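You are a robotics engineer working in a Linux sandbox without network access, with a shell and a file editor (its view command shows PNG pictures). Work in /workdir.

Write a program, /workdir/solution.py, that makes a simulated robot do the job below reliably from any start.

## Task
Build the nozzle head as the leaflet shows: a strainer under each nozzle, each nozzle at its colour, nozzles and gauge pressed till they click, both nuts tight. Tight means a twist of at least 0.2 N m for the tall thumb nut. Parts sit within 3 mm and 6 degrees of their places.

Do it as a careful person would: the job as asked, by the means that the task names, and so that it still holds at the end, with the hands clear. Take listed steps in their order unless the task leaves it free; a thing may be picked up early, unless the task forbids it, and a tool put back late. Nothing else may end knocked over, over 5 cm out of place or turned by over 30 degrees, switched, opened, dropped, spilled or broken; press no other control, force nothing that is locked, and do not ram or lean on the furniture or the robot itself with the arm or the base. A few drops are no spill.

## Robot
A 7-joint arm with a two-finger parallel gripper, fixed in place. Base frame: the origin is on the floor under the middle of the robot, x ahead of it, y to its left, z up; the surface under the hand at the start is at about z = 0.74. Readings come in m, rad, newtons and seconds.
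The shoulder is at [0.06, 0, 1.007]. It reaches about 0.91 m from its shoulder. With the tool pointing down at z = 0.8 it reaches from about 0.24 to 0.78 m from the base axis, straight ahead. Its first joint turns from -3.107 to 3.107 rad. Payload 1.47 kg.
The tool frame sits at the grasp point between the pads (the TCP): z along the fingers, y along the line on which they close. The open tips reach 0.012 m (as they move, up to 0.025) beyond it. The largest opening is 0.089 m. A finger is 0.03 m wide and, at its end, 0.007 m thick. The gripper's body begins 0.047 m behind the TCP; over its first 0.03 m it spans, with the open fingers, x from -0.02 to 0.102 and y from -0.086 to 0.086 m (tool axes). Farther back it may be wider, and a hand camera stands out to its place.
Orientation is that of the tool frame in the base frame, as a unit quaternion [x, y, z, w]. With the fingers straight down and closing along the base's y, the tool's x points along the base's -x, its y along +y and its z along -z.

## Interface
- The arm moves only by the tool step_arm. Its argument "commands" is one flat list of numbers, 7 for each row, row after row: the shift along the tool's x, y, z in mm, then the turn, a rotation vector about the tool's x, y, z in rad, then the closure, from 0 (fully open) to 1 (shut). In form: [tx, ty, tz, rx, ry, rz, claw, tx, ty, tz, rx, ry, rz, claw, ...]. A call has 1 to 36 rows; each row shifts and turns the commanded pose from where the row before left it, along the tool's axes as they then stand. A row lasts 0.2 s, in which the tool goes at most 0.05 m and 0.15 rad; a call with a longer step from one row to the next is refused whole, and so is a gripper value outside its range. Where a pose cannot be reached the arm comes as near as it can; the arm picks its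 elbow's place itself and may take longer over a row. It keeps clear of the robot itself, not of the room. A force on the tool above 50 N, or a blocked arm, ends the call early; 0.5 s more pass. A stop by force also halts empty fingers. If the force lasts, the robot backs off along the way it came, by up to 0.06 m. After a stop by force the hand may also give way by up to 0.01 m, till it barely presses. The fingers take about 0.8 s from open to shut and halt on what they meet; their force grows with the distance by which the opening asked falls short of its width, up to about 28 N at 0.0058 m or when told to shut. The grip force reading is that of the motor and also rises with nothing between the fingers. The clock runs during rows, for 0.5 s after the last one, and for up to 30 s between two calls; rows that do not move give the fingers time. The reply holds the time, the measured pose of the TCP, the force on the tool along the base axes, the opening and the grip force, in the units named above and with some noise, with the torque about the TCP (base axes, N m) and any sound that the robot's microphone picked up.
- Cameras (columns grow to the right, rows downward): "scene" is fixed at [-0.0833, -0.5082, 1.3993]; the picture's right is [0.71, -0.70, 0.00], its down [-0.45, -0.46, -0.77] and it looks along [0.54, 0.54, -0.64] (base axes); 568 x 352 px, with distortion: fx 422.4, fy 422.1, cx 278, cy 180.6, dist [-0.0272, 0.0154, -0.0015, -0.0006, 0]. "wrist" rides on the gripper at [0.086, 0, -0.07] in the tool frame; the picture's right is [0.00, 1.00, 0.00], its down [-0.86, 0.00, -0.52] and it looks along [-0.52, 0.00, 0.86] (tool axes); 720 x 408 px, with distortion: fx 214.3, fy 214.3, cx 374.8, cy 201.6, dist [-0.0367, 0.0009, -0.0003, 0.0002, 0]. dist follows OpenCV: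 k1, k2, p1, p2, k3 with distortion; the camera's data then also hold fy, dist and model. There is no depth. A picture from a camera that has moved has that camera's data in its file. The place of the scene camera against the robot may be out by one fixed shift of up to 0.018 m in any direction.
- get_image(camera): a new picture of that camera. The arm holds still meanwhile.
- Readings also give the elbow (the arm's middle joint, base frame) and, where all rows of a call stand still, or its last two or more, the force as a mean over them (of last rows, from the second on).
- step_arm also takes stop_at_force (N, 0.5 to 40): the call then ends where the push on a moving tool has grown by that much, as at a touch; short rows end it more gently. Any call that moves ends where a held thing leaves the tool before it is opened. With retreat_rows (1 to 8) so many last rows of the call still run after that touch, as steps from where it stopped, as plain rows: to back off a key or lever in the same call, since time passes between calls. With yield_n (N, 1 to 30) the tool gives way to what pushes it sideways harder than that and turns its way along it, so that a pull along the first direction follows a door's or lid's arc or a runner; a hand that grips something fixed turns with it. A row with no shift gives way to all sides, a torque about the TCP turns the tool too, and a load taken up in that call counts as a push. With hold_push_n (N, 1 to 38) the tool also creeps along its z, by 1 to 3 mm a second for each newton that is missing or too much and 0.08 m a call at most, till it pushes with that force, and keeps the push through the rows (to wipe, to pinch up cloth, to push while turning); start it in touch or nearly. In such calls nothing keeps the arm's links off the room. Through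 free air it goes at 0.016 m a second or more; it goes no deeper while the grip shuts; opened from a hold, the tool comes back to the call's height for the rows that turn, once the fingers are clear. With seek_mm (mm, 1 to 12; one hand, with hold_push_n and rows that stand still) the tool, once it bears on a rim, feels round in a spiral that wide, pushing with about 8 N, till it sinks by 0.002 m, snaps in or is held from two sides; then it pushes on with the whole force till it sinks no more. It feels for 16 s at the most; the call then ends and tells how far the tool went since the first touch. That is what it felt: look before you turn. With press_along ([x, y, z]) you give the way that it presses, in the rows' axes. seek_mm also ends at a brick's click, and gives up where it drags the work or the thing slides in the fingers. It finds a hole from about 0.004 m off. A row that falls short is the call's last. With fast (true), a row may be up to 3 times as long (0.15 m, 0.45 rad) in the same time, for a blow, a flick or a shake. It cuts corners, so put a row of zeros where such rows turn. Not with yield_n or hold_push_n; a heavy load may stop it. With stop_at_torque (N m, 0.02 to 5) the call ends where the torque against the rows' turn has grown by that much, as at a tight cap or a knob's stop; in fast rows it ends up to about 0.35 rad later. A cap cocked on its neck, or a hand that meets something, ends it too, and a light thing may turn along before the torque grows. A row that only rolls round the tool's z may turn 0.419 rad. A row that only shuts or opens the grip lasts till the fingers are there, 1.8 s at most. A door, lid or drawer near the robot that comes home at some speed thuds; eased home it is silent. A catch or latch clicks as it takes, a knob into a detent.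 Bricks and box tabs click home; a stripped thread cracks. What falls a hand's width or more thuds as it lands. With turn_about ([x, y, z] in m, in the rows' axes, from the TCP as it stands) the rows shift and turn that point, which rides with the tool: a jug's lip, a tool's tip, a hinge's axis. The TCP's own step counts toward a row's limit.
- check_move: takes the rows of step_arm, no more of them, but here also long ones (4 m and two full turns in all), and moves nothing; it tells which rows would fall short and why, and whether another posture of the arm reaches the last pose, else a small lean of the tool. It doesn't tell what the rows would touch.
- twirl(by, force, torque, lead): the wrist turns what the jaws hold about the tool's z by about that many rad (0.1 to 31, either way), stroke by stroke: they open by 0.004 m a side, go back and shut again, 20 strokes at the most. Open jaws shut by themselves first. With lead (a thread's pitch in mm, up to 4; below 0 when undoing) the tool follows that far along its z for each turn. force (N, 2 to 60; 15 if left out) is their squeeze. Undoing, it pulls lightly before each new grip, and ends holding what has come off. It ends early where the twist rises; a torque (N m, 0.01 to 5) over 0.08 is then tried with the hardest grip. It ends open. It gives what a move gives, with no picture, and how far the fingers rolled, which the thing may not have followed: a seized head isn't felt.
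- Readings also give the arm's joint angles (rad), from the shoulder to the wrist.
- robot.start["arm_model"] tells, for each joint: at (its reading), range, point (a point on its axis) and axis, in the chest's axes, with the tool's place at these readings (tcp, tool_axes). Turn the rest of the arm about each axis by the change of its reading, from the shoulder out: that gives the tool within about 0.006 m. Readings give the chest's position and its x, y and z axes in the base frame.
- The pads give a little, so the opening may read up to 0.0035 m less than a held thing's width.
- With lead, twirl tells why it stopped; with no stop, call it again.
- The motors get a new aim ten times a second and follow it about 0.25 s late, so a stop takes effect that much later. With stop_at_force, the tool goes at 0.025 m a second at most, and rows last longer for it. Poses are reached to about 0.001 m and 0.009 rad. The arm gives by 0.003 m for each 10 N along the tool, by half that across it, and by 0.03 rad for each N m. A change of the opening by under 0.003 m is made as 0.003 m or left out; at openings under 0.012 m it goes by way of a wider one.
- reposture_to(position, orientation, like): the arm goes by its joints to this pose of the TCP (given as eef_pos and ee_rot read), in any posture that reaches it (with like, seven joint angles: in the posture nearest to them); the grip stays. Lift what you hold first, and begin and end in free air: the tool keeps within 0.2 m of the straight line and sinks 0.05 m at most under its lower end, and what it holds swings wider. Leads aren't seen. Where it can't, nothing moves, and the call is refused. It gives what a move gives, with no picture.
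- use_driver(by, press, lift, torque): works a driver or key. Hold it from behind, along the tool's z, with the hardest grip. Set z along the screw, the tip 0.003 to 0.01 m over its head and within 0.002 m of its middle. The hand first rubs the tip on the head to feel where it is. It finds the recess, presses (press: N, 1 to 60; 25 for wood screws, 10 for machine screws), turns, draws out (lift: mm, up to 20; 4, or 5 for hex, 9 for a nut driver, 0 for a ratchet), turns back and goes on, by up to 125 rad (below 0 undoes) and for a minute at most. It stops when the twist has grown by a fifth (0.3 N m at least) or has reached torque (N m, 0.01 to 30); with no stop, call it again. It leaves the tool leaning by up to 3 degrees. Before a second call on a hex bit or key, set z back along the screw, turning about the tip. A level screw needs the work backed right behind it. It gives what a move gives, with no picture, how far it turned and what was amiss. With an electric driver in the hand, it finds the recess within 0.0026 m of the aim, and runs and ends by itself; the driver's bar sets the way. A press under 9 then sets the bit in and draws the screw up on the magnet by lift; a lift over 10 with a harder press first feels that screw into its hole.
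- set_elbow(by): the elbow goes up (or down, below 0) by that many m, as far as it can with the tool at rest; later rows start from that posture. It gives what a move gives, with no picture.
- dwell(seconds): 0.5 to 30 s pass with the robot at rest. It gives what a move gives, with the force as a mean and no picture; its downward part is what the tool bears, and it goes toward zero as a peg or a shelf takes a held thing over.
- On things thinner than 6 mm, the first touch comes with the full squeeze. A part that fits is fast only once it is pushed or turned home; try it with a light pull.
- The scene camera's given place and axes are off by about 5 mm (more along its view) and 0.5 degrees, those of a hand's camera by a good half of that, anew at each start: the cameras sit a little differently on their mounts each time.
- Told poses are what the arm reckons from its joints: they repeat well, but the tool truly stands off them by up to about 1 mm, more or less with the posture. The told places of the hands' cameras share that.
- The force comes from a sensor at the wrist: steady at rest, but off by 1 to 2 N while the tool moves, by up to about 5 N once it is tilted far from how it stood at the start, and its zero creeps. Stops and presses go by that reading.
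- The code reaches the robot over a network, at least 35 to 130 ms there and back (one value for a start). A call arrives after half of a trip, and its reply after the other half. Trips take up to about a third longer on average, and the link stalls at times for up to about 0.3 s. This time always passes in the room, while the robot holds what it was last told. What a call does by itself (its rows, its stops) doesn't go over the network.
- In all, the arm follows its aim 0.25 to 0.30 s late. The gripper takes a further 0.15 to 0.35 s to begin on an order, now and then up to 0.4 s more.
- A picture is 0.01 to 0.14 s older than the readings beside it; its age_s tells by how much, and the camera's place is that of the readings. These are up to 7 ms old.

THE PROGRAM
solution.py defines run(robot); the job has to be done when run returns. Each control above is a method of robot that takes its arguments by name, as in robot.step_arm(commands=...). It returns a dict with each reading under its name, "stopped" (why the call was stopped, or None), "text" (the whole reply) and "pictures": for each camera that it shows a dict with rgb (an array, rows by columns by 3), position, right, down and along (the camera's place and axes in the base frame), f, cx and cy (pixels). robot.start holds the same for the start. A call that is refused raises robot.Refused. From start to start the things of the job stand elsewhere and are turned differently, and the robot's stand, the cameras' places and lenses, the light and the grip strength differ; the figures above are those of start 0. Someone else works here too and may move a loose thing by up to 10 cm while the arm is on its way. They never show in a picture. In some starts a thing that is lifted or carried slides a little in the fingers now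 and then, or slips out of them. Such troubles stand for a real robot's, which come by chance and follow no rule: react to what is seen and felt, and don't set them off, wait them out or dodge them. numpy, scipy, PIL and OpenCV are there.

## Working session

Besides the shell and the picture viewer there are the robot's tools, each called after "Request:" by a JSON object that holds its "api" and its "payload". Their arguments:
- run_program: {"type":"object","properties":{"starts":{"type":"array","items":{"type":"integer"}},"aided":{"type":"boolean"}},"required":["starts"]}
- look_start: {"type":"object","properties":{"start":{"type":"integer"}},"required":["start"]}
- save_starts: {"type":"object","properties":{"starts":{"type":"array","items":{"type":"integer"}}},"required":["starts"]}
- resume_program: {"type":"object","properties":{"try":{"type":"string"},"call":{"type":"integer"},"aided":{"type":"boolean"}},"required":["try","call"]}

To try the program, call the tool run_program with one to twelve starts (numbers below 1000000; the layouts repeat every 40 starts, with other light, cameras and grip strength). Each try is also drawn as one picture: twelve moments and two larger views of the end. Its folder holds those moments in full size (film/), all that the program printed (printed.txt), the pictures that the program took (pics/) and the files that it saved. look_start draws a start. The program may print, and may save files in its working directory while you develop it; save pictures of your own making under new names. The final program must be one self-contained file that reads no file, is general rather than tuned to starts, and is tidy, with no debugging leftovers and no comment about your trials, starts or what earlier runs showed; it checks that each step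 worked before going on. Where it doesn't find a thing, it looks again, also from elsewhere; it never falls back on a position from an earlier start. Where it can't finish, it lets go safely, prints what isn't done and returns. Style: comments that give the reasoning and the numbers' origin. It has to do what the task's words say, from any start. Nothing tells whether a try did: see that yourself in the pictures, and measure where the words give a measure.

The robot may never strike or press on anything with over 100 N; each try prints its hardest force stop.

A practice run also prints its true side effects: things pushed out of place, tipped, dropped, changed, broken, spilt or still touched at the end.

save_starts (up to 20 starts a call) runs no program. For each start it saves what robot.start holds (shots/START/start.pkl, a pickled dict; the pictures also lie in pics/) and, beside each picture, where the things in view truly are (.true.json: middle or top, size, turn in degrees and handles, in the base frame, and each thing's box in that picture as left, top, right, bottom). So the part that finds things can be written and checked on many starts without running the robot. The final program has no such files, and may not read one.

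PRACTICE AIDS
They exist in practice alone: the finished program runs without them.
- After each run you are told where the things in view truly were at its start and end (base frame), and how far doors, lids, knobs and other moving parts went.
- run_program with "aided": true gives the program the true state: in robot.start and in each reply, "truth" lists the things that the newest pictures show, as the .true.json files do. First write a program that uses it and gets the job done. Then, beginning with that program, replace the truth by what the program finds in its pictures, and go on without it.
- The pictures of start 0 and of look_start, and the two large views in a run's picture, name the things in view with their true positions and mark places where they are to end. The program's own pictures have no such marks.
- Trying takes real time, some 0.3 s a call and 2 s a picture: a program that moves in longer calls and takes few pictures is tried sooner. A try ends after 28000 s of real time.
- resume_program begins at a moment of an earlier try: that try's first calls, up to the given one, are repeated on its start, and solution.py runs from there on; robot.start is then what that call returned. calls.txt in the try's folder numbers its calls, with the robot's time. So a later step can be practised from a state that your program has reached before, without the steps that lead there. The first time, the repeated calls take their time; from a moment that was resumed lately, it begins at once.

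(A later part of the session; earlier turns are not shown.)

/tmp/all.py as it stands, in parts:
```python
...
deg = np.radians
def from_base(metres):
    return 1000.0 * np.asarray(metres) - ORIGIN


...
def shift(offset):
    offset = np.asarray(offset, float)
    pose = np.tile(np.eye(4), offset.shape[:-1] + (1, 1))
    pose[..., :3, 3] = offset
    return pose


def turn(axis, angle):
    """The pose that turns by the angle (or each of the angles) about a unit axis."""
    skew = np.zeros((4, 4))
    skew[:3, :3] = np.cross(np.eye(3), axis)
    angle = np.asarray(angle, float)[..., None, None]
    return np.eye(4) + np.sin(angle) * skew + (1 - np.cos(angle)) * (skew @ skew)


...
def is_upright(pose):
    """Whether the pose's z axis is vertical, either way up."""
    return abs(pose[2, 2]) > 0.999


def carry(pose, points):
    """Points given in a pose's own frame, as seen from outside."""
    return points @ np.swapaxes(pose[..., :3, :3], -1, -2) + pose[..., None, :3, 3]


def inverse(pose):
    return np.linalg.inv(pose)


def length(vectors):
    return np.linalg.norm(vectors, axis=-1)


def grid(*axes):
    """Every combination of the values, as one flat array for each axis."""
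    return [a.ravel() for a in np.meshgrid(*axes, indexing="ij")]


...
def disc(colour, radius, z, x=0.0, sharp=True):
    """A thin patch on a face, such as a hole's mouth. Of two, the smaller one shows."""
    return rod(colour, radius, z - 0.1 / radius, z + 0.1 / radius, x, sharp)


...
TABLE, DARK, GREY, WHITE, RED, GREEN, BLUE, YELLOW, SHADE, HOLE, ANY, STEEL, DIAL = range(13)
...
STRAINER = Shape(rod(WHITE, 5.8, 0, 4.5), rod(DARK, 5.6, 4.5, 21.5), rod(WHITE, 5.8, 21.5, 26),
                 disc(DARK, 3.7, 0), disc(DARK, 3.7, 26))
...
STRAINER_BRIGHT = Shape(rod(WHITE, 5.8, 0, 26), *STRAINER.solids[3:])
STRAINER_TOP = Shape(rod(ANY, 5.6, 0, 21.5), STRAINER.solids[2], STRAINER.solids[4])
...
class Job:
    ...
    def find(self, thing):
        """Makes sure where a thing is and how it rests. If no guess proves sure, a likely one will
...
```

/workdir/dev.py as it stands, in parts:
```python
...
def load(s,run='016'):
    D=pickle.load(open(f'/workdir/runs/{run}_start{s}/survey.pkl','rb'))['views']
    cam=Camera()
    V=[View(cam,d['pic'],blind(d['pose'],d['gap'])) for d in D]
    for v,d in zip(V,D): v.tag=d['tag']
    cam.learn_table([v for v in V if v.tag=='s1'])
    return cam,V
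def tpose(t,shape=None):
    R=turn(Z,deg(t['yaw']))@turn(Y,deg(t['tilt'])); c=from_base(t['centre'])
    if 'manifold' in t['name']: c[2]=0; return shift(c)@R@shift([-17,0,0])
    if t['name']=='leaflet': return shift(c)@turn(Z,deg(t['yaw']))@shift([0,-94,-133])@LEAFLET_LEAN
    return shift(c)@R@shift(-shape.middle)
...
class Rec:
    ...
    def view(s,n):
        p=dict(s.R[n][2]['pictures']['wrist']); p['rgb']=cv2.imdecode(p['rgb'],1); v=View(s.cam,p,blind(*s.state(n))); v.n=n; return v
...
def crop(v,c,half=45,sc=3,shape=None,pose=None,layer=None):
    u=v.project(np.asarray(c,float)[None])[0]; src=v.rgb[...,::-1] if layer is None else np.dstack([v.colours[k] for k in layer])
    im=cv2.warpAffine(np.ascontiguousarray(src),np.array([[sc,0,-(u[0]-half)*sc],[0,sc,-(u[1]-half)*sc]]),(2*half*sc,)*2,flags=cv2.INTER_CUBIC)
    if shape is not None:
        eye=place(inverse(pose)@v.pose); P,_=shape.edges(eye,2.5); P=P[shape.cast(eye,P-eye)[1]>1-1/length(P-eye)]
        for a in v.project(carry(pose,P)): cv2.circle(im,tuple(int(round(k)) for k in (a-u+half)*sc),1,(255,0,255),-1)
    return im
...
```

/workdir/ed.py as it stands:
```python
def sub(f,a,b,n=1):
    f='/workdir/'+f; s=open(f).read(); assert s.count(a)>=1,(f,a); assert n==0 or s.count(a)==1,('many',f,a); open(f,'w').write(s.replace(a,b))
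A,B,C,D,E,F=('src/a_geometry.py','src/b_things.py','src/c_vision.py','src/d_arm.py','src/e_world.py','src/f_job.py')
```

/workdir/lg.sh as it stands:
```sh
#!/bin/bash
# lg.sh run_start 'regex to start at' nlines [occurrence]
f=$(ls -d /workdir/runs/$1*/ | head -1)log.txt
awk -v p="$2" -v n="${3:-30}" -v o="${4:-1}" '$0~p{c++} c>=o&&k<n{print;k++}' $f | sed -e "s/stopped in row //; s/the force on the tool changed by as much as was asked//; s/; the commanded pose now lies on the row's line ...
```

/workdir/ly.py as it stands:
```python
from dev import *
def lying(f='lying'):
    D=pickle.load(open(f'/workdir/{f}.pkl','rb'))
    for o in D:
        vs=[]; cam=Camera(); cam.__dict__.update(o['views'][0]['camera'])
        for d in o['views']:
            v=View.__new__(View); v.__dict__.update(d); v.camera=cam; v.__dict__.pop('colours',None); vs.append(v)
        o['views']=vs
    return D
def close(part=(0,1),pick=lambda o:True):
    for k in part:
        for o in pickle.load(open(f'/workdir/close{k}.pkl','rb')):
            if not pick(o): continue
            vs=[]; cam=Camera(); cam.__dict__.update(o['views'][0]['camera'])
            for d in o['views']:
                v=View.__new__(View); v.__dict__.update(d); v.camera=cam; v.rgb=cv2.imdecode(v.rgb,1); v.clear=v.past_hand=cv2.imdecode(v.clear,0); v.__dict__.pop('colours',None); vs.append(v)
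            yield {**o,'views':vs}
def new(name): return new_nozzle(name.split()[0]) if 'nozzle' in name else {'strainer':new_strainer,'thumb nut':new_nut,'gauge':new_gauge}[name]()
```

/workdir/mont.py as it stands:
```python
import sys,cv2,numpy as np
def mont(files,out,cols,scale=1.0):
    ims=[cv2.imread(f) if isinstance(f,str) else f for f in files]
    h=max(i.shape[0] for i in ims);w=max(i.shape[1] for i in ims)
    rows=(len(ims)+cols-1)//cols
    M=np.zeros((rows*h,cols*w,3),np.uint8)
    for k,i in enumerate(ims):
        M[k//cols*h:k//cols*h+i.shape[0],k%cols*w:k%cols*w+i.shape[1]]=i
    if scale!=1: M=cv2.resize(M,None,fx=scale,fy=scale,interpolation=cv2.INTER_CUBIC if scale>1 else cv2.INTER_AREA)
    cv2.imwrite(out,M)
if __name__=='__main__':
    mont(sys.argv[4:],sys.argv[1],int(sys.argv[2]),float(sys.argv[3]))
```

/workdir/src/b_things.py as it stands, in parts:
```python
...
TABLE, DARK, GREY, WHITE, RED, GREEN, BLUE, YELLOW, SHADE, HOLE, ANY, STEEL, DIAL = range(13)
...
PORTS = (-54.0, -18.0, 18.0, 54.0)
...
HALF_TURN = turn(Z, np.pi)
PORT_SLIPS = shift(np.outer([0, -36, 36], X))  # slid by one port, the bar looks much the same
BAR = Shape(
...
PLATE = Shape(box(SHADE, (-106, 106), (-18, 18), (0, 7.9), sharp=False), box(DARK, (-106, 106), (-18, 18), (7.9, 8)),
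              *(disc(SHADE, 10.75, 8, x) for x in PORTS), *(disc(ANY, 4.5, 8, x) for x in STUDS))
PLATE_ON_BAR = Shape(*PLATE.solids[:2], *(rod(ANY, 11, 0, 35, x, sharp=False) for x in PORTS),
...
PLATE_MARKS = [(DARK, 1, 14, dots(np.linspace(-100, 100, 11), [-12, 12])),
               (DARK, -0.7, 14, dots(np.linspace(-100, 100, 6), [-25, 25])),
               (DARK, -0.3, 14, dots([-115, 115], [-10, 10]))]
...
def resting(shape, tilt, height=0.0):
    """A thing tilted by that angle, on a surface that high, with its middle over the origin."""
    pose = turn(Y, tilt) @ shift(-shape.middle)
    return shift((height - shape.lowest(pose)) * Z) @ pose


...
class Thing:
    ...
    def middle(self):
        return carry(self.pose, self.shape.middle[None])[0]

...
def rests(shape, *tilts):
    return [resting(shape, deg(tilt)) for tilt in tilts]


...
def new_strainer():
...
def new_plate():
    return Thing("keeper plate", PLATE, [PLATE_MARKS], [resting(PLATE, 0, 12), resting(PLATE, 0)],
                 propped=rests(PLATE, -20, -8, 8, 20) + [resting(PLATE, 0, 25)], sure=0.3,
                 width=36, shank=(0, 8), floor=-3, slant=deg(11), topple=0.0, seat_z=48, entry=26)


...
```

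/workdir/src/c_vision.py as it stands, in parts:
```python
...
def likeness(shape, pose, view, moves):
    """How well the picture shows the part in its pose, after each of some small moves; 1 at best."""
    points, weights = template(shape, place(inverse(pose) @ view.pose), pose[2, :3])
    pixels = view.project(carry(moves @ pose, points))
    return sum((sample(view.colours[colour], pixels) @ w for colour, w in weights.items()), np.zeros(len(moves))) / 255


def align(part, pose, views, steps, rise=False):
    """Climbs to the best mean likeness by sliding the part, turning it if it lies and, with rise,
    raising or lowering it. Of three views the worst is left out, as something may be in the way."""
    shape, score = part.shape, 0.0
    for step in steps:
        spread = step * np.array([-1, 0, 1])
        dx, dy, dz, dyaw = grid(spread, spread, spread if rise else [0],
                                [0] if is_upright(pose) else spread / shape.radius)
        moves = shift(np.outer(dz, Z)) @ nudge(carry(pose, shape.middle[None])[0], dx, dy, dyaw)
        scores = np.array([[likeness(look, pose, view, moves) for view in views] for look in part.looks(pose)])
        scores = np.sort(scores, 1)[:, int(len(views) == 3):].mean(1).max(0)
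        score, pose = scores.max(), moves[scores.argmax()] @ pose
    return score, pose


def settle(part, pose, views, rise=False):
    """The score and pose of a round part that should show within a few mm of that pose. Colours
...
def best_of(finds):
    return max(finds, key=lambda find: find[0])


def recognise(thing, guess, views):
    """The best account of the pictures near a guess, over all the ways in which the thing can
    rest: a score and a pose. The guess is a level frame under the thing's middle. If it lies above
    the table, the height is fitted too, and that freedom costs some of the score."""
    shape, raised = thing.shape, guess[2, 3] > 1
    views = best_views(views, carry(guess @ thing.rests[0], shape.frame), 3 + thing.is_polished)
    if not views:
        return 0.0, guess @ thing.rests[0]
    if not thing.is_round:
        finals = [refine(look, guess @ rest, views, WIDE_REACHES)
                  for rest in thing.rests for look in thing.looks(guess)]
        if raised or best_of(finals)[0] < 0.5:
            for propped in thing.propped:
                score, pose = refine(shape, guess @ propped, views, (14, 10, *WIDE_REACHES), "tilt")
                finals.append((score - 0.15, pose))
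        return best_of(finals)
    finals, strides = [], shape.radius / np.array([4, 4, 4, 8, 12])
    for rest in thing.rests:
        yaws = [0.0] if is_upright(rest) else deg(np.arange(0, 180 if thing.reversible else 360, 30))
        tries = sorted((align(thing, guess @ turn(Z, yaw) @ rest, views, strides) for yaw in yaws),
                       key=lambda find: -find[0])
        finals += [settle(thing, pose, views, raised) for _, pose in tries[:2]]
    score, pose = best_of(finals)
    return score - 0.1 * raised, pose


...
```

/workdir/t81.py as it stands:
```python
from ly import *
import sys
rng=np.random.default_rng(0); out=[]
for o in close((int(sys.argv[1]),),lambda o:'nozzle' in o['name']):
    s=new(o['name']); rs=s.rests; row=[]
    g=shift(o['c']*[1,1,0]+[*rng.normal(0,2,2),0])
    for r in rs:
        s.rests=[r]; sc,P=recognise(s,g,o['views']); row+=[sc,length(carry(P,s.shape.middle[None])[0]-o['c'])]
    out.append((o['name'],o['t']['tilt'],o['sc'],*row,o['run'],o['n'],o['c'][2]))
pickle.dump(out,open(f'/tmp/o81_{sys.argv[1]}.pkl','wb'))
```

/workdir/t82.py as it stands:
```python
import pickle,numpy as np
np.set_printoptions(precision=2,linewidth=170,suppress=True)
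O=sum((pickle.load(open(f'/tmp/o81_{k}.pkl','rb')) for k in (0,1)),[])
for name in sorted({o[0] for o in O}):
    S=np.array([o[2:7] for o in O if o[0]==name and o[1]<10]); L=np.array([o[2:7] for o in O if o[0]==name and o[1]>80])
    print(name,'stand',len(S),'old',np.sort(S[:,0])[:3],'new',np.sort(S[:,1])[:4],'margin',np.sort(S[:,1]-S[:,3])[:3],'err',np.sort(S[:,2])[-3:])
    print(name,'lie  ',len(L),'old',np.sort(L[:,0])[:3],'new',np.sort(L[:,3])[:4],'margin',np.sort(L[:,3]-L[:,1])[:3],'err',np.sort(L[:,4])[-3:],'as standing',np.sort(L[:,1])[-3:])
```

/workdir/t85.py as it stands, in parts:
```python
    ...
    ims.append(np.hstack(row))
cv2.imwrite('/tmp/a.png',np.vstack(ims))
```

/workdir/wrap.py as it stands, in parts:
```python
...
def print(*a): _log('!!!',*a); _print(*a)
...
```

```bash
cd /workdir && export OMP_NUM_THREADS=1 OPENBLAS_NUM_THREADS=1; grep -m3 "keeper plate" runs/026_start22/log.txt | cut -c1-170;  grep -m2 "recognise keeper plate" runs/026_start22/log.txt | cut -c1-170; python - <<'EOF'
from ed import *
sub(B,'*(disc(SHADE, 10.75, 8, x) for x in PORTS), *(disc(ANY','*(disc(HOLE, 10.75, 8, x) for x in PORTS), *(disc(ANY')
sub(B,'# slid by one port, the bar looks much the same','# slid by one port, the bar or the plate looks much the same')
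sub(B,'''    return Thing("keeper plate", PLATE, [PLATE_MARKS], [resting(PLATE, 0, 12), resting(PLATE, 0)],
''','''    lying = [slip @ resting(PLATE, 0, height) for height in (12, 0) for slip in PORT_SLIPS]
    return Thing("keeper plate", PLATE, [PLATE_MARKS], lying,
''')
EOF
W=200 ./lg.sh 027_start38 "DROP keeper" 40 | grep -v "follow bar"
```

```text
[ 48    68s] sightings keeper plate [(0.36, 494, -60, 16), (0.24, 473, -32, 16), (0.16, 516, -89, 16), (0.16, 511, 399, -7)]
[172   329s] sightings keeper plate [(0.52, 495, -61, 16), (0.28, 516, -90, 16)]
[290   580s] sightings keeper plate [(0.45, 490, -17, 16), (0.22, 458, -35, 16)]
[546  1062s] recognise keeper plate f0 0.69 at [490. -16.  16.] tilt 0 err [ 0.4 -0.4  0. ] ttilt 0 dyaw -0.6
[565  1088s] recognise keeper plate f0 0.06 at [383. 208.   4.] tilt 0 err [ -1.7   5.2 -48. ] ttilt 0 dyaw 178.5
[502 837s] DROP keeper plate f 0.34 [ 354. -107. 152.]
[504 840s] !!! Trying again: the keeper plate has slipped.
[504 840s] recover
[505 841s] ===== keeper plate 0.0
[512 852s] height_on_seat keeper plate 0.0 None [0.0, 0.0, 0.0, 0.1, -0.0, 0.0, -0.0, -0.0, 0.0, 0.02, 0.0, 0.0, 0.0, 0.0, 0.0, 0.0, 0.02, 0.0, 0.0, 0.0, 0.01, 0.04, 0.04, 0.05]
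[519 864s] recognise keeper plate f0 0.08 at [ 360. -110. 4.] tilt 0 err [ 3.4 1.9 -55. ] ttilt 31 dyaw 154.2
[519 864s] recognise keeper plate f16 0.06 at [ 354. -100. 32.] tilt 0 err [ -3.4 11.9 -27. ] ttilt 31 dyaw 151.2
[519 864s] recognise keeper plate f44 0.06 at [ 354. -104. 48.] tilt 0 err [ -2.9 7.8 -11. ] ttilt 31 dyaw 151.6
[519 864s] sightings keeper plate [(0.24, 345, -140, 40)]
[519 864s] sightings keeper plate [(0.4, 358, -112, 58), (0.23, 344, -140, 40)]
[523 882s] recognise keeper plate f0 0.45 at [ 358. -112. 58.] tilt 31 err [ 0.8 -0.4 -0.7] ttilt 31 dyaw -1.7
[523 882s] recognise keeper plate f16 0.44 at [ 358. -112. 58.] tilt 31 err [ 0.8 -0.4 -0.7] ttilt 31 dyaw -1.7
[523 882s] recognise keeper plate f44 0.08 at [ 355. -114. 48.] tilt 0 err [ -2.3 -2.2 -11. ] ttilt 31 dyaw 0.3
[523 882s] refresh
[523 882s] plan_fitting inf None
[523 882s] plan_staging inf None
[523 882s] PINCH inf None
[523 882s] !!! Trying again: the keeper plate cannot be reached.
[523 882s] recover
[524 885s] ===== keeper plate 0.0
[528 890s] recognise keeper plate f0 0.40 at [ 357. -112. 58.] tilt 31 err [ 0.4 -0.1 -1.2] ttilt 31 dyaw -1.6
[528 890s] recognise keeper plate f16 0.41 at [ 357. -112. 58.] tilt 31 err [ 0.4 -0.1 -1.2] ttilt 31 dyaw -1.6
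[528 890s] recognise keeper plate f44 0.13 at [ 356. -115. 60.] tilt 0 err [-1.3 -2.7 1. ] ttilt 31 dyaw 2.2
[528 890s] refresh
[528 890s] plan_fitting inf None
[528 890s] plan_staging inf None
[528 890s] PINCH inf None
[528 890s] !!! Trying again: the keeper plate cannot be reached.
[528 890s] recover
[529 893s] ===== keeper plate 0.0
[565 924s] sightings keeper plate []
[565 924s] sightings thumb nut [(0.8, 299, -225, 13), (0.79, 585, -30, 12), (0.34, 213, -98, 13)]
[565 924s] sightings gauge [(0.64, 267, -341, 20), (0.2, 849, 274, 20)]
[565 924s] sightings keeper plate [(0.15, 820, 302, 4)]
[565 924s] sightings keeper plate []
[565 924s] sightings keeper plate []
[603 988s] sightings keeper plate []
```

```bash
cd /workdir && for s in 37 32; do echo == $s; grep -n "MESS\|DROP\|!!!\|=====\|height_on_seat strainer\|touch above\|after seek" runs/027_start$s/log.txt | sed 's/  */ /g' | cut -c1-150 | awk '/===== red/{c++} c<3' | head -48; done
```

```text
== 37
24:[ 72 133s] MESS strainer B [446. 119. 6.]
33:[ 90 161s] MESS red nozzle L [581. 200. 14.]
48:[131 233s] MESS thumb nut L [574. 93. 8.]
53:[149 268s] ===== strainer -54.0
62:[167 295s] touch above 12.3
64:[168 298s] after seek above 0.4
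67:[171 302s] height_on_seat strainer -54.0 0 [1.3, 1.26, 0.06, -0.26]
68:[171 302s] ===== strainer -18.0
75:[189 329s] touch above 0.1
76:[189 329s] after seek above 0.1
79:[192 332s] height_on_seat strainer -18.0 0 [1.16, 0.56, -0.13, 0.02]
80:[192 332s] ===== strainer 18.0
86:[206 354s] DROP strainer f 0.19 [427. 412. 115.]
87:[208 357s] !!! Trying again: the strainer has slipped.
89:[209 358s] ===== strainer 18.0
101:[234 413s] ===== strainer 18.0
109:[250 436s] touch above 13.5
112:[252 442s] after seek above 1.0
115:[255 445s] height_on_seat strainer 18.0 0 [1.23, 0.91, -0.07, -0.19]
116:[255 445s] ===== strainer 54.0
150:[313 601s] ===== strainer 54.0
158:[331 633s] ===== strainer 54.0
166:[350 659s] touch above 12.0
169:[352 665s] after seek above -0.8
172:[355 668s] height_on_seat strainer 54.0 0 [1.3, 1.04, 0.1, -0.25]
173:[355 668s] ===== red nozzle -18.0
184:[377 708s] ===== red nozzle -18.0
== 32
28:[ 82 155s] MESS green nozzle B [171. 472. 14.]
42:[113 203s] MESS thumb nut L [360. 531. 8.]
47:[127 226s] ===== strainer -54.0
56:[143 251s] touch above 4.0
57:[143 251s] after seek above 4.0
60:[146 253s] height_on_seat strainer -54.0 0 [1.17, 0.92, 0.03, -0.27]
61:[146 253s] ===== strainer -18.0
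72:[163 281s] touch above 12.8
75:[165 287s] after seek above 0.1
78:[168 290s] height_on_seat strainer -18.0 0 [0.88, 0.46, -0.63, 0.0]
79:[168 290s] ===== strainer 18.0
101:[222 419s] ===== strainer 18.0
110:[240 450s] ===== strainer 18.0
118:[259 475s] touch above 13.5
121:[261 482s] after seek above 0.2
124:[264 485s] height_on_seat strainer 18.0 0 [1.4, 0.73, -0.05, -0.23]
125:[264 485s] ===== strainer 54.0
135:[290 531s] ===== strainer 54.0
142:[307 554s] touch above 0.4
143:[307 554s] after seek above 0.4
146:[310 557s] height_on_seat strainer 54.0 0 [0.71, 0.59, -0.38, -0.03]
147:[310 557s] ===== red nozzle -18.0
155:[331 592s] ===== red nozzle -18.0
162:[348 614s] height_on_seat strainer -18.0 0 [0.75, 0.52, -0.17, -0.01]
164:[350 620s] touch above 6.5
165:[350 620s] after seek above 6.5
168:[353 627s] ===== green nozzle -54.0
178:[370 659s] ===== green nozzle -54.0
186:[388 690s] ===== green nozzle -54.0
195:[411 719s] height_on_seat strainer -54.0 None [-0.07, -0.02, -0.02, -0.02, -0.29, -0.03, -0.03, -0.05, -0.01, 0.01, -0.01, 0.0]
196:[411 719s] !!! Trying again: the strainer for the green nozzle is not in its port.
200:[417 731s] ===== strainer -54.0
204:[424 741s] height_on_seat strainer -54.0 None [0.0, 0.0, 0.0, 0.0, -0.08, -0.14, -0.01, -0.01, -0.01, -0.01, -0.05, -0.06]
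239:[493 906s] ===== strainer -54.0
247:[512 936s] ===== strainer -54.0
253:[527 956s] DROP strainer f 0.46 [260. 444. 120.]
254:[529 960s] !!! Trying again: the strainer has slipped.
256:[530 961s] ===== strainer -54.0
270:[553 1010s] ===== strainer -54.0
277:[571 1036s] touch above 0.5
278:[571 1036s] after seek above 0.5
281:[574 1039s] height_on_seat strainer -54.0 0 [1.26, 1.19, 0.02, -0.09]
282:[574 1039s] ===== green nozzle -54.0
289:[589 1060s] height_on_seat strainer -54.0 0 [1.16, 0.98, -0.02, -0.07]
291:[591 1066s] touch above 6.3
292:[591 1066s] after seek above 6.3
295:[594 1073s] ===== blue nozzle 18.0
303:[613 1108s] ===== blue nozzle 18.0
```

```bash
cd /workdir && export OMP_NUM_THREADS=1 OPENBLAS_NUM_THREADS=1; cat > t88.py <<'EOF'
from dev import *
import sys
run=sys.argv[1]; R=[r for r in pickle.load(open(f'runs/{run}/rec.pkl','rb')) if not isinstance(r[2],str)]
last=None
for n,r in enumerate(R[:int(sys.argv[2])]):
    if r[0]=='get_image':
        T=[t for t in r[2].get('truth',[])]; b=[t for t in T if 'manifold' in t['name']]
        if not b: continue
        Bi=inverse(tpose(b[0])); s=sorted((*carry(Bi,from_base(t['centre'])[None])[0].round().astype(int).tolist(),t['tilt']) for t in T if 'strainer' in t['name'] and 'block' not in t['name'])
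        s=[q for q in s if abs(q[1])<130 and abs(q[0])<190]
        k=[tuple(np.round(np.array(q)/4)) for q in s]
        if k!=last: print(n,s)
        last=k
EOF
python t88.py 027_start32 430 | tail -22; python t88.py 027_start37 520 | tail -32; grep -n "not in its port" -B12 runs/027_start37/log.txt | sed 's/  */ /g' | cut -c1-150 | head -20
```

```text
195 [(-54, 0, 47, 0), (-18, 0, 47, 0), (-2, -45, 6, 90)]
198 [(-18, 0, 47, 0), (-2, -45, 6, 90)]
203 [(-54, 0, 47, 0), (-18, 0, 47, 0), (-2, -45, 6, 90)]
224 [(-18, 0, 47, 0), (-2, -45, 6, 90), (68, -120, 6, 90)]
244 [(-18, 0, 47, 0), (-2, -45, 6, 90), (19, -113, 13, 180)]
257 [(-18, 0, 47, 0), (-2, -45, 6, 90), (18, 0, 109, 179)]
264 [(-18, 0, 47, 0), (-2, -45, 6, 90), (18, 1, 47, 180)]
267 [(-18, 0, 47, 0), (-2, -45, 6, 90)]
292 [(-18, 0, 47, 0), (-2, -45, 6, 90), (97, -126, 13, 0)]
294 [(-18, 0, 47, 0), (-2, -45, 6, 90), (18, 1, 47, 180), (97, -126, 13, 0)]
305 [(-18, 0, 47, 0), (-2, -45, 6, 90), (18, 1, 47, 180), (55, 1, 109, 1)]
310 [(-18, 0, 47, 0), (-2, -45, 6, 90), (18, 1, 47, 180), (54, 1, 47, 0)]
313 [(-18, 0, 47, 0), (-2, -45, 6, 90), (54, 1, 47, 0)]
315 [(-18, 0, 47, 0), (-2, -45, 6, 90), (18, 1, 47, 180), (54, 1, 47, 0)]
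319 [(-18, 0, 47, 0), (-2, -45, 6, 90), (54, 1, 47, 0)]
348 [(-18, 0, 47, 0), (-2, -45, 6, 90), (18, 1, 47, 180), (54, 1, 47, 0)]
355 [(-18, 0, 47, 0), (-2, -45, 6, 90), (54, 0, 47, 0)]
357 [(-18, 0, 47, 0), (-2, -45, 6, 90), (18, 1, 47, 180), (54, 0, 47, 0)]
372 [(-18, 0, 47, 0), (-2, -45, 6, 90), (54, 0, 47, 0)]
409 [(-18, 0, 47, 0), (-2, -45, 6, 90), (18, 1, 47, 180), (54, 0, 47, 0)]
418 [(-18, 0, 47, 0), (-2, -45, 6, 90), (54, 0, 47, 0)]
421 [(-18, 0, 47, 0), (-2, -45, 6, 90), (18, 1, 47, 180), (54, 0, 47, 0)]
3 []
70 [(179, 89, 6, 90)]
88 [(83, 43, 6, 90)]
165 [(-53, 2, 109, 0), (83, 43, 6, 90)]
171 [(-54, 0, 47, 0), (83, 43, 6, 90)]
187 [(-54, 0, 47, 0), (-18, 0, 109, 0), (83, 43, 6, 90)]
192 [(-54, 0, 47, 0), (-18, 1, 47, 0), (83, 43, 6, 90)]
248 [(-54, 0, 47, 0), (-18, 1, 47, 0), (18, 0, 108, 179), (83, 43, 6, 90)]
255 [(-54, 0, 47, 0), (-18, 1, 47, 0), (18, 0, 47, 180), (83, 43, 6, 90)]
315 [(-18, 0, 47, 0), (18, -1, 47, 180), (62, 121, 6, 90), (83, 43, 6, 90)]
334 [(-18, 0, 47, 0), (18, -1, 47, 180), (83, 43, 6, 90)]
348 [(-18, 0, 47, 0), (18, -1, 47, 180), (54, 0, 109, 0), (83, 43, 6, 90)]
355 [(-18, 0, 47, 0), (18, -1, 47, 180), (54, 0, 47, 0), (83, 43, 6, 90)]
215-[433 805s] step_arm {'stop_at_force': 3} | row 6: [] z 39.3 gap 20.0 F [ 1. -0. 1.]
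216-[433 805s] let go
217-[435 808s] ===== green nozzle -54.0
218-[441 815s] recognise green nozzle f0 0.60 at [375. 259. 21.] tilt 0 err [ 0.6 0.3 -0.5] ttilt 0
219-[441 815s] refresh
220-[441 815s] plan_fitting 1.4 (0, 0)
221-[444 818s] follow green nozzle 0.58 moved [-0.8 -0.5 0. ] at [374. 259. 21.] tilt 0 err [-0.2 -0.2 -0.5] ttilt 0
222-[448 825s] lift [ 0. 0. 40.]
223-[452 829s] follow bar 0.67 moved [0.1 0.1 0. ] at [357. 108. 36.] tilt 0 err [ 0.3 -0.5 0.5] ttilt 0 dyaw -0.6
224-[455 834s] follow bar 0.68 moved [ 0.2 -0.3 0. ] at [358. 108. 36.] tilt 0 err [ 0.6 -0.8 0.5] ttilt 0 dyaw -0.6
225-[459 840s] follow bar 0.49 moved [-0.5 -0.8 0. ] at [357. 107. 36.] tilt 0 err [ 0. -1.6 0.5] ttilt 0 dyaw -0.8
226-[459 840s] height_on_seat strainer -54.0 None [0.01, -0.12, -0.02, -0.01, -0.0, -0.01, -0.04, 0.05, -0.02, -0.0, -0.0, -0.01]
227:[459 840s] !!! Trying again: the strainer for the green nozzle is not in its port.
```

```bash
cd /workdir && sed -n '134,150p' runs/027_start37/log.txt | sed 's/  */ /g' | cut -c1-170; echo; sed -n '88,101p' runs/027_start32/log.txt | sed 's/  */ /g' | cut -c1-170
```

```text
[288 533s] recognise strainer f0 0.13 at [246. 119. 6.] tilt 90 err [-44.8 -16.9 -41.2] ttilt 0 dyaw -11.1
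[288 533s] recognise strainer f16 0.04 at [260. 120. 25.] tilt 90 err [-30.7 -15.6 -22. ] ttilt 0 dyaw 20.8
[288 533s] recognise strainer f44 0.04 at [247. 122. 43.] tilt 90 err [-43.9 -13.8 -4.5] ttilt 0 dyaw 13.3
[288 533s] sightings strainer [(0.44, 498, 71, 51), (0.43, 308, 126, 52), (0.42, 321, 149, 53), (0.41, 350, 139, 56), (0.31, 379, 125, 53), (0.31, 452, 63, 50), (0.26, 41
[293 560s] recognise strainer f0 0.11 at [507. 81. 6.] tilt 90 err [ 73.3 -43.2 -0.2] ttilt 90 dyaw 173.0
[293 560s] recognise strainer f16 0.14 at [490. 56. 29.] tilt 90 err [ 56. -68. 22.8] ttilt 90 dyaw -0.1
[293 560s] recognise strainer f44 0.19 at [496. 67. 47.] tilt 90 err [ 62. -56.7 40.6] ttilt 90 dyaw 1.5
[297 568s] recognise strainer f0 0.28 at [313. 125. 6.] tilt 90 err [-11.8 1.8 -41.2] ttilt 0 dyaw -59.9
[297 568s] recognise strainer f16 0.17 at [299. 120. 29.] tilt 90 err [ 8. -15.5 -18.2] ttilt 0 dyaw -74.2
[297 568s] recognise strainer f44 0.40 at [306. 122. 51.] tilt 90 err [-19.2 -0.6 4. ] ttilt 0 dyaw -6.4
[297 568s] refresh
[297 568s] plan_fitting inf None
[297 568s] plan_staging 8.1 (-58, 32)
[302 579s] follow strainer 0.24 moved [-1.2 3.3 0. ] at [305. 126. 51.] tilt 90 err [ 13.5 -10.3 4. ] ttilt 0 dyaw 87.2
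[306 586s] lift [80. 0. 25.]
[311 599s] let go
[313 601s] ===== strainer 54.0

[201 363s] recognise strainer f0 0.15 at [100. 423. 6.] tilt 90 err [-157.2 15.5 -0.2] ttilt 90 dyaw 8.4
[201 363s] recognise strainer f16 0.13 at [ 92. 428. 23.] tilt 90 err [-164.6 21. 17. ] ttilt 90 dyaw 9.2
[201 363s] recognise strainer f44 0.15 at [108. 416. 47.] tilt 90 err [-137.1 55.8 -0.5] ttilt 0 dyaw 160.5
[201 363s] sightings strainer [(0.42, 255, 346, 55), (0.4, 294, 320, 49), (0.36, 283, 353, 52), (0.36, 182, 433, 49), (0.35, 153, 458, 52), (0.32, 121, 480, 49), (0.32, 2
[205 385s] recognise strainer f0 0.24 at [256. 354. 6.] tilt 90 err [ 10.8 -5.9 -41.2] ttilt 0 dyaw 19.9
[205 385s] recognise strainer f16 0.17 at [248. 349. 20.] tilt 90 err [ 2.6 -10.6 -27.4] ttilt 0 dyaw -140.7
[205 385s] recognise strainer f44 0.35 at [259. 346. 55.] tilt 90 err [-16.5 5.5 8. ] ttilt 0 dyaw 26.8
[205 385s] refresh
[205 385s] plan_fitting inf None
[205 385s] plan_staging 7.2 (-58, 32)
[210 399s] follow strainer 0.27 moved [ 0. -1.8 0. ] at [259. 344. 55.] tilt 90 err [-16.5 3.8 8. ] ttilt 0 dyaw 42.6
[214 406s] lift [ 0. 0. 25.]
[220 416s] let go
[222 419s] ===== strainer 18.0
```

```bash
cd /workdir && export OMP_NUM_THREADS=1 OPENBLAS_NUM_THREADS=1; cat > t89.py <<'EOF'
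from dev import *
import sys
s=new_strainer()
for d in sorted(glob.glob('runs/02[67]_start*'))[int(sys.argv[1])::2]:
    L=[]
    for l in open(d+'/log.txt'):
        m=re.match(r'\[ *(\d+).*recognise strainer f(16|44) (\S+) at \[(.*?)\] tilt (\d+) err \[(.*?)\]',l)
        if m and float(m[3])>.22: L.append((int(m[1]),int(m[2]),float(m[3]),np.array(m[4].split(),float),length(np.array(m[6].split(),float)),int(m[5])))
    L=[l for l in L if l[4]>6]
    if not L: continue
    r=Rec(d[5:]); o=[]
    for n,f,sc,c,e,t in L[:10]:
        vs=[r.view(k) for k in [k for k in r.pics if k<=n][-2:]]
        sc2,P=recognise(s,shift([c[0],c[1],f]),vs); o.append('f%d %.2f>%.2f t%d e%d'%(f,sc,sc2,t,e))
    print(d[5:],' | '.join(o),flush=True)
EOF
(python t89.py 0 & python t89.py 1; wait)
```

```text
026_start10 f16 0.27>0.27 t0 e7 | f16 0.28>0.28 t0 e8
026_start12 f16 0.29>0.49 t0 e9 | f44 0.25>0.17 t90 e137 | f44 0.42>0.13 t90 e17
026_start13 f16 0.25>0.18 t90 e10 | f16 0.32>0.10 t90 e15 | f16 0.33>0.10 t90 e17 | f16 0.28>0.08 t90 e16 | f16 0.25>0.17 t90 e11 | f16 0.29>0.17 t90 e11 | f16 0.23>0.12 t90 e13 | f16 0.28>0.27 t0 e34 | f16 0.33>0.10 t90 e15 | f16 0.29>0.16 t90 e13
026_start16 f16 0.32>0.19 t90 e488 | f44 0.36>0.26 t90 e489 | f16 0.29>0.14 t90 e488 | f44 0.37>0.20 t90 e481 | f16 0.23>0.14 t90 e489 | f44 0.35>0.21 t90 e488 | f16 0.39>0.22 t90 e511 | f44 0.39>0.23 t90 e506 | f16 0.40>0.22 t90 e512 | f44 0.28>0.23 t90 e505
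026_start15 f16 0.23>0.24 t0 e14
026_start21 f16 0.26>0.26 t0 e9
026_start23 f44 0.33>0.34 t0 e49
027_start13 f44 0.29>0.19 t90 e97 | f16 0.33>0.18 t90 e309 | f16 0.32>0.17 t90 e308 | f44 0.24>0.24 t0 e33
026_start18 f16 0.26>0.24 t0 e11 | f44 0.28>0.13 t90 e15 | f44 0.28>0.17 t90 e326 | f16 0.32>0.11 t90 e194 | f44 0.32>0.13 t90 e169 | f16 0.31>0.13 t90 e196 | f44 0.24>0.03 t90 e205
026_start22 f16 0.24>0.24 t0 e18 | f44 0.24>0.12 t90 e25
027_start24 f16 0.26>0.26 t0 e9 | f16 0.28>0.28 t0 e7 | f16 0.23>0.23 t0 e18
026_start8 f44 0.27>0.10 t90 e174
027_start32 f44 0.35>0.15 t90 e19
027_start29 f16 0.24>0.20 t90 e41 | f44 0.32>0.21 t90 e44 | f16 0.23>0.17 t90 e101 | f16 0.25>0.12 t90 e29 | f44 0.24>0.19 t90 e19
027_start31 f16 0.26>0.25 t0 e8
027_start37 f16 0.27>0.28 t0 e8 | f44 0.25>0.21 t90 e46 | f44 0.40>0.11 t90 e19 | f44 0.25>0.17 t90 e18 | f16 0.23>0.13 t90 e29 | f16 0.25>0.12 t90 e78 | f44 0.26>0.16 t90 e79 | f16 0.23>0.13 t90 e633 | f16 0.24>0.18 t90 e625 | f16 0.39>0.24 t90 e630
```

```bash
cd /workdir && grep -B1 -A1 "recognise strainer f16 0.29" runs/026_start12/log.txt | sed 's/  */ /g' | cut -c1-150; grep -B3 -A1 "recognise strainer f44 0.33" runs/026_start23/log.txt | sed 's/  */ /g' | cut -c1-150; python - <<'EOF'
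import re,glob,numpy as np
# cases where a raised floor beat floor 0, and cases where it was right
for f in sorted(glob.glob('runs/02[4-7]*/log.txt')):
    G={}
    for l in open(f):
        m=re.match(r'\[ *(\d+).*recognise (.*?) f(\d+) (\S+) at \[(.*?)\] tilt (\d+) err \[(.*?)\] ttilt (\S+)',l)
        if m: G.setdefault((m[1],m[2]),[]).append((float(m[4]),int(m[3]),round(np.linalg.norm(np.array(m[7].split(),float))),m[6],m[8]))
    for k,v in G.items():
        b=max(v)
        if b[1] and b[0]>.33 and b[2]<15: print(f[5:-8],k,v)
EOF
```

```text
[114 198s] recognise strainer f0 0.66 at [ 81. 697. 21.] tilt 0 err [-0.9 0.5 0. ] ttilt 0
[114 198s] recognise strainer f16 0.29 at [ 82. 702. 29.] tilt 0 err [-0.4 4.6 7.8] ttilt 0
[114 198s] recognise strainer f44 0.08 at [ 83. 694. 49.] tilt 90 err [ 0.6 -3.1 27.6] ttilt 0 dyaw 29.7
[ 75 160s] recognise strainer f44 0.03 at [424. 301. 61.] tilt 0 err [-4.4 -1.9 48.3] ttilt 0
[ 79 169s] recognise strainer f0 0.41 at [348. 149. 6.] tilt 90 err [-0.2 -0.8 -0.2] ttilt 90 dyaw -90.7
[ 79 169s] recognise strainer f16 0.14 at [345. 153. 15.] tilt 90 err [-2.6 2.6 8.6] ttilt 90 dyaw -83.8
[ 79 169s] recognise strainer f44 0.33 at [347. 132. 52.] tilt 0 err [ -1.1 -18.4 45.8] ttilt 90
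[ 79 169s] refresh
024_start36 ('513', 'thumb nut') [(0.24, 0, 65, '73', '0'), (0.15, 16, 45, '90', '0'), (0.42, 44, 6, '0', '0')]
024_start36 ('535', 'thumb nut') [(0.06, 0, 57, '180', '0'), (0.34, 16, 48, '90', '0'), (0.35, 44, 5, '90', '0')]
024_start36 ('604', 'thumb nut') [(0.05, 0, 57, '0', '0'), (0.34, 16, 52, '73', '0'), (0.38, 44, 5, '90', '0')]
024_start36 ('608', 'thumb nut') [(0.03, 0, 60, '180', '0'), (0.13, 16, 45, '90', '0'), (0.36, 44, 6, '90', '0')]
027_start38 ('528', 'keeper plate') [(0.4, 0, 1, '31', '31'), (0.41, 16, 1, '31', '31'), (0.13, 44, 3, '0', '31')]
```

```bash
cd /workdir && export OMP_NUM_THREADS=1 OPENBLAS_NUM_THREADS=1; python - <<'EOF'
from ed import *
sub(C,'''        finals += [settle(thing, pose, views, raised) for _, pose in tries[:2]]
    score, pose = best_of(finals)
    return score - 0.1 * raised, pose
''','''        for _, pose in tries[:2]:
            score, pose = settle(thing, pose, views, raised)
            finals.append((score - raised * (0.2 if is_upright(rest) else 0.1), pose))  # what falls seldom stands
    return best_of(finals)
''')
EOF
cat > t90.py <<'EOF'
from ly import *
import sys
rng=np.random.default_rng(0); out=[]
for o in close((int(sys.argv[1]),),lambda o:'nozzle' not in o['name'] and o['c'][2]<30):
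    s=new(o['name']); g=shift(o['c']*[1,1,0]+[*rng.normal(0,2,2),0])
    sc,P=recognise(s,g,o['views']); tilt=np.degrees(np.arccos(np.clip(P[2,2],-1,1))); tt=o['t']['tilt']
    if o['name']=='strainer': tt=min(tt,180-tt)
    out.append((o['name'],round(tt/20)*20,round(float(sc),2),round(length(carry(P,s.shape.middle[None])[0]-o['c']),1),round(abs(tilt-tt)),o['run'],o['n'],round(o['c'][2])))
pickle.dump(out,open(f'/tmp/o90_{sys.argv[1]}.pkl','wb'))
EOF
(python t90.py 0 & python t90.py 1; wait); python - <<'EOF'
import pickle,numpy as np
O=sum((pickle.load(open(f'/tmp/o90_{k}.pkl','rb')) for k in (0,1)),[])
for key in sorted({o[:2] for o in O}):
    L=[o for o in O if o[:2]==key]; print(key,len(L),'low',sorted(o[2] for o in L)[:7],'bad',[(o[2],float(o[3]),*o[4:]) for o in L if o[3]>3 or o[4]>12][:6])
EOF
```

```text
('gauge', 0) 14 low [0.55, 0.59, 0.61, 0.63, 0.66, 0.66, 0.67] bad []
('gauge', 60) 3 low [0.62, 0.64, 0.65] bad []
('gauge', 80) 7 low [0.61, 0.61, 0.62, 0.66, 0.67, 0.67, 0.68] bad []
('gauge', 180) 2 low [0.61, 0.63] bad []
('strainer', 0) 204 low [0.32, 0.33, 0.33, 0.34, 0.36, 0.36, 0.37] bad [(0.36, 10.2, 0, '027_start10', 61, 21), (0.42, 8.6, 0, '026_start12', 72, 13), (0.38, 8.4, 0, '026_start12', 94, 13), (0.33, 6.8, 0, '026_start12', 114, 21), (0.37, 8.2, 0, '026_start12', 219, 13), (0.38, 6.2, 0, '026_start12', 246, 13)]
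('strainer', 80) 58 low [0.27, 0.28, 0.31, 0.33, 0.34, 0.36, 0.37] bad [(0.27, 3.5, 0, '026_start12', 198, 6)]
('thumb nut', 0) 55 low [0.56, 0.65, 0.66, 0.69, 0.69, 0.72, 0.72] bad []
('thumb nut', 80) 20 low [0.65, 0.67, 0.72, 0.72, 0.73, 0.73, 0.74] bad []
('thumb nut', 180) 2 low [0.71, 0.73] bad []
```

```bash
cd /workdir && python - <<'EOF'
import pickle,numpy as np
O=sum((pickle.load(open(f'/tmp/o90_{k}.pkl','rb')) for k in (0,1)),[])
print([(o[2],float(o[3]),*o[5:]) for o in sorted([o for o in O if o[0]=='strainer' and o[1]==0 and o[5]!='026_start12'],key=lambda o:o[2])[:12]])
EOF
grep "^\[ 61 " runs/027_start10/log.txt | cut -c1-150; grep -h "recognise strainer f0 0.[34].*tilt 0 err" runs/02[5-7]*/log.txt | sed 's/  */ /g' | sort -k6 | cut -c1-120 | head -20
```

```text
[(0.32, 10.7, '027_start24', 66, 21), (0.33, 0.5, '026_start13', 53, 13), (0.36, 2.2, '026_start13', 87, 13), (0.36, 10.2, '027_start10', 61, 21), (0.37, 2.2, '026_start13', 64, 13), (0.41, 1.1, '027_start31', 153, 13), (0.43, 1.7, '027_start25', 152, 13), (0.43, 1.2, '024_start7', 135, 13), (0.43, 0.5, '027_start34', 236, 13), (0.44, 1.4, '027_start10', 57, 21), (0.44, 1.1, '024_start39', 51, 13), (0.45, 0.4, '027_start32', 82, 13)]
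[ 61   115s] recognise green nozzle f0 0.73 at [120. 598.  11.] tilt 97 err [-1.1 -0.5  0.1] ttilt 98 dyaw 1.2
[ 61   115s]   refresh
[ 61   115s] recognise strainer f0 0.66 at [172. 656.  21.] tilt 0 err [-0.9  0.2  0. ] ttilt 0
[ 61   115s] PINCH 0.1 (43, 0)
[ 61   115s] MESS green nozzle B [373. 416.  14.]
[153 262s] recognise strainer f0 0.41 at [480. 356. 13.] tilt 0 err [-1.2 -0.2 0. ] ttilt 0
[153 262s] recognise strainer f0 0.42 at [423. 390. 21.] tilt 0 err [-2.2 -1. 0. ] ttilt 0
[236 398s] recognise strainer f0 0.43 at [360. 450. 13.] tilt 0 err [ 0.3 -0.1 0. ] ttilt 0
[152 272s] recognise strainer f0 0.43 at [419. 315. 13.] tilt 0 err [0. 1.7 0. ] ttilt 0
[226 420s] recognise strainer f0 0.46 at [356. 293. 13.] tilt 0 err [-2.5 -0.6 0. ] ttilt 0
[118 227s] recognise strainer f0 0.48 at [ 88. 627. 13.] tilt 0 err [ 0.4 -0.5 0. ] ttilt 0
[109 205s] recognise strainer f0 0.48 at [356. 293. 13.] tilt 0 err [-2. -1.2 0. ] ttilt 0
[250 456s] recognise strainer f0 0.49 at [516. 458. 13.] tilt 0 err [-2.7 0.3 0. ] ttilt 0
[ 53 106s] recognise strainer f0 0.32 at [567. 422. 13.] tilt 0 err [0.5 0. 0. ] ttilt 0
[ 53 106s] recognise strainer f0 0.35 at [550. 353. 21.] tilt 0 err [-0.5 -2.4 8. ] ttilt 0
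[ 87 166s] recognise strainer f0 0.36 at [565. 424. 13.] tilt 0 err [-1.2 1.6 0. ] ttilt 0
[ 64 127s] recognise strainer f0 0.37 at [564. 423. 13.] tilt 0 err [-2.2 0.5 0. ] ttilt 0
[ 87 166s] recognise strainer f0 0.41 at [518. 458. 13.] tilt 0 err [-1.3 0.4 0. ] ttilt 0
[ 57 108s] recognise strainer f0 0.44 at [203. 627. 21.] tilt 0 err [-0.7 -1.1 0. ] ttilt 0
[ 82 155s] recognise strainer f0 0.45 at [ 38. 561. 13.] tilt 0 err [-0.6 0. 0. ] ttilt 0
```

```bash
cd /workdir && export OMP_NUM_THREADS=1 OPENBLAS_NUM_THREADS=1; cat > t91.py <<'EOF'
from ly import *
import sys
rng=np.random.default_rng(0); out=[]; t0=time.time()
for o in close((int(sys.argv[1]),),lambda o:o['name']=='strainer' and 10<o['c'][2]<30 and o['run']!='026_start12'):
    s=new(o['name']); s.rests=[s.rests[0],s.rests[2]]
    for k in range(4):
        d=rng.normal(0,3,2); g=shift(o['c']*[1,1,0]+[*d,0])
        sc,P=recognise(s,g,o['views']); e=length(carry(P,s.shape.middle[None])[0]-o['c'])
        out.append(1)
        if e>3: print(o['run'],o['n'],round(o['c'][2]),'d%.0f sc %.2f e%.1f'%(length(d),sc,e),'log',o['sc'])
print(len(out),time.time()-t0)
EOF
(python t91.py 0 & python t91.py 1; wait) | sort | head -50
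```

```text
024_start3 50 21 d6 sc 0.06 e9.4 log 0.62
024_start36 72 13 d8 sc 0.14 e10.9 log 0.56
024_start39 92 13 d8 sc 0.32 e11.0 log 0.65
024_start5 423 13 d10 sc 0.33 e9.6 log 0.32
024_start5 439 13 d8 sc 0.22 e9.0 log 0.02
024_start7 135 13 d3 sc 0.38 e3.9 log 0.42
025_start5 169 13 d9 sc 0.37 e8.9 log 0.64
025_start5 96 13 d9 sc 0.34 e8.9 log 0.65
025_start7 122 13 d10 sc 0.61 e8.9 log 0.66
026_start10 81 21 d11 sc 0.13 e9.4 log 0.6
026_start14 101 13 d9 sc 0.09 e15.7 log 0.65
026_start14 76 13 d7 sc 0.28 e10.9 log 0.59
026_start16 45 13 d9 sc 0.28 e11.1 log 0.63
026_start18 75 13 d9 sc 0.09 e9.1 log 0.68
026_start21 161 21 d8 sc 0.36 e10.7 log 0.65
026_start23 75 13 d7 sc 0.38 e9.0 log 0.14
026_start8 219 13 d8 sc 0.17 e8.6 log 0.56
026_start9 55 13 d9 sc 0.08 e8.7 log 0.62
027_start10 57 21 d6 sc 0.27 e10.0 log 0.44
027_start13 271 13 d12 sc 0.16 e11.0 log 0.58
027_start24 135 13 d8 sc 0.14 e10.0 log 0.71
027_start25 318 13 d9 sc 0.10 e15.7 log 0.67
027_start30 276 13 d8 sc 0.36 e8.1 log 0.74
027_start32 270 13 d6 sc 0.16 e8.8 log 0.69
027_start34 112 21 d8 sc 0.25 e11.1 log 0.54
027_start34 193 21 d7 sc 0.29 e11.3 log 0.53
348 82.08948588371277
420 107.05182480812073
```

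```bash
cd /workdir && export OMP_NUM_THREADS=1 OPENBLAS_NUM_THREADS=1; python - <<'EOF'
from ed import *
sub(C,'''def align(part, pose, views, steps, rise=False):
    """Climbs to the best mean likeness by sliding the part, turning it if it lies and, with rise,
    raising or lowering it. Of three views the worst is left out, as something may be in the way."""
    shape, score = part.shape, 0.0
    for step in steps:
        spread = step * np.array([-1, 0, 1])
        dx, dy, dz, dyaw = grid(spread, spread, spread if rise else [0],
''','''def align(part, pose, views, steps, rise=False, span=1):
    """Climbs to the best mean likeness by sliding the part (up to `span` steps at a time), turning
    it if it lies and, with rise, raising or lowering it. Of three views the worst is left out, as
    something may be in the way."""
    shape, score = part.shape, 0.0
    for step in steps:
        slides, spread = step * np.arange(-span, span + 1), step * np.array([-1, 0, 1])
        dx, dy, dz, dyaw = grid(slides, slides, spread if rise else [0],
''')
sub(C,'''    finals, strides = [], shape.radius / np.array([4, 4, 4, 8, 12])
    for rest in thing.rests:
        yaws = [0.0] if is_upright(rest) else deg(np.arange(0, 180 if thing.reversible else 360, 30))
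        tries = sorted((align(thing, guess @ turn(Z, yaw) @ rest, views, strides) for yaw in yaws),
                       key=lambda find: -find[0])
        for _, pose in tries[:2]:
''','''    finals = []
    for rest in thing.rests:
        if is_upright(rest):
            tries = [align(thing, guess @ rest, views, [shape.radius / 7], span=6)]
        else:
            tries = [align(thing, guess @ turn(Z, yaw) @ rest, views, shape.radius / np.array([4, 4, 4, 8, 12]))
                     for yaw in deg(np.arange(0, 180 if thing.reversible else 360, 30))]
        for _, pose in sorted(tries, key=lambda find: -find[0])[:2]:
''')
EOF
(python t91.py 0 & python t91.py 1; wait) | sort | head -50;  (python t81.py 0 & python t81.py 1; wait); python t82.py | grep stand
```

```text
024_start7 135 13 d3 sc 0.38 e3.7 log 0.42
348 108.79555916786194
420 130.9156985282898
blue nozzle stand 30 old [0.5  0.53 0.54] new [0.61 0.66 0.66 0.67] margin [0.18 0.18 0.2 ] err [1.47 1.62 1.72]
blue nozzle lie   69 old [0.36 0.38 0.4 ] new [0.66 0.66 0.66 0.67] margin [0.21 0.24 0.25] err [1.96 2.48 2.59] as standing [0.47 0.48 0.49]
green nozzle stand 34 old [0.49 0.51 0.54] new [0.61 0.62 0.64 0.64] margin [0.14 0.17 0.17] err [1.56 1.74 2.17]
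green nozzle lie   61 old [0.43 0.64 0.67] new [0.64 0.68 0.68 0.69] margin [0.22 0.23 0.25] err [2.15 2.15 2.32] as standing [0.46 0.47 0.53]
red nozzle stand 47 old [0.44 0.44 0.45] new [0.64 0.66 0.66 0.66] margin [0.18 0.19 0.19] err [1.53 1.66 2.92]
red nozzle lie   52 old [0.44 0.63 0.64] new [0.64 0.68 0.68 0.69] margin [0.22 0.23 0.24] err [1.66 1.92 2.11] as standing [0.46 0.46 0.48]
yellow nozzle stand 33 old [0.57 0.57 0.59] new [0.69 0.71 0.72 0.73] margin [0.21 0.22 0.23] err [1.34 1.74 2.08]
yellow nozzle lie   55 old [0.48 0.6  0.65] new [0.6  0.65 0.65 0.68] margin [0.16 0.17 0.19] err [1.52 1.53 1.59] as standing [0.56 0.57 0.57]
```

```bash
cd /workdir && export OMP_NUM_THREADS=1 OPENBLAS_NUM_THREADS=1; cat > t92.py <<'EOF'
from ly import *
W={('026_start13',53),('026_start13',87),('027_start31',153),('027_start25',152),('024_start7',135),('027_start34',236),('027_start10',57),('024_start39',51)}
ims=[]
for o in close((0,1),lambda o:o['name']=='strainer' and (o['run'],o['n']) in W):
    s=new_strainer(); sc,P=recognise(s,shift(o['c']*[1,1,0]),o['views'])
    im=np.hstack([np.hstack([crop(v,o['c'],24,3),crop(v,o['c'],24,3,layer=(WHITE,TABLE,DARK))]) for v in o['views']]); cv2.putText(im,'%.2f'%sc,(2,16),0,.6,(0,0,255),2); ims.append(im)
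    print(o['run'],sc,[[round(float(likeness(l,P,v,np.eye(4)[None])[0]),2) for v in o['views']] for l in (STRAINER,STRAINER_TOP,STRAINER_BRIGHT)])
cv2.imwrite('/tmp/a.png',np.hstack([np.vstack(ims[:4]),np.vstack(ims[4:8])]))
EOF
python t92.py
```

```text
026_start13 0.32510938831101266 [[0.44, 0.07], [0.64, 0.01], [0.42, -0.03]]
026_start13 0.357412643584035 [[0.24, 0.31], [0.32, 0.39], [0.15, 0.24]]
027_start10 0.43834148704075027 [[0.26, 0.33], [0.38, 0.49], [0.19, 0.29]]
027_start25 0.4334083852005831 [[0.47, 0.39], [0.52, 0.28], [0.27, 0.06]]
024_start39 0.44008653818119947 [[0.46, 0.42], [0.42, 0.39], [0.2, 0.14]]
024_start7 0.4234399989516789 [[0.0, 0.55], [0.1, 0.75], [0.09, 0.7]]
027_start31 0.4136419660251218 [[0.36, 0.44], [0.33, 0.49], [0.15, 0.26]]
027_start34 0.4329124440650983 [[0.39, 0.47], [0.31, 0.48], [0.1, 0.25]]
```

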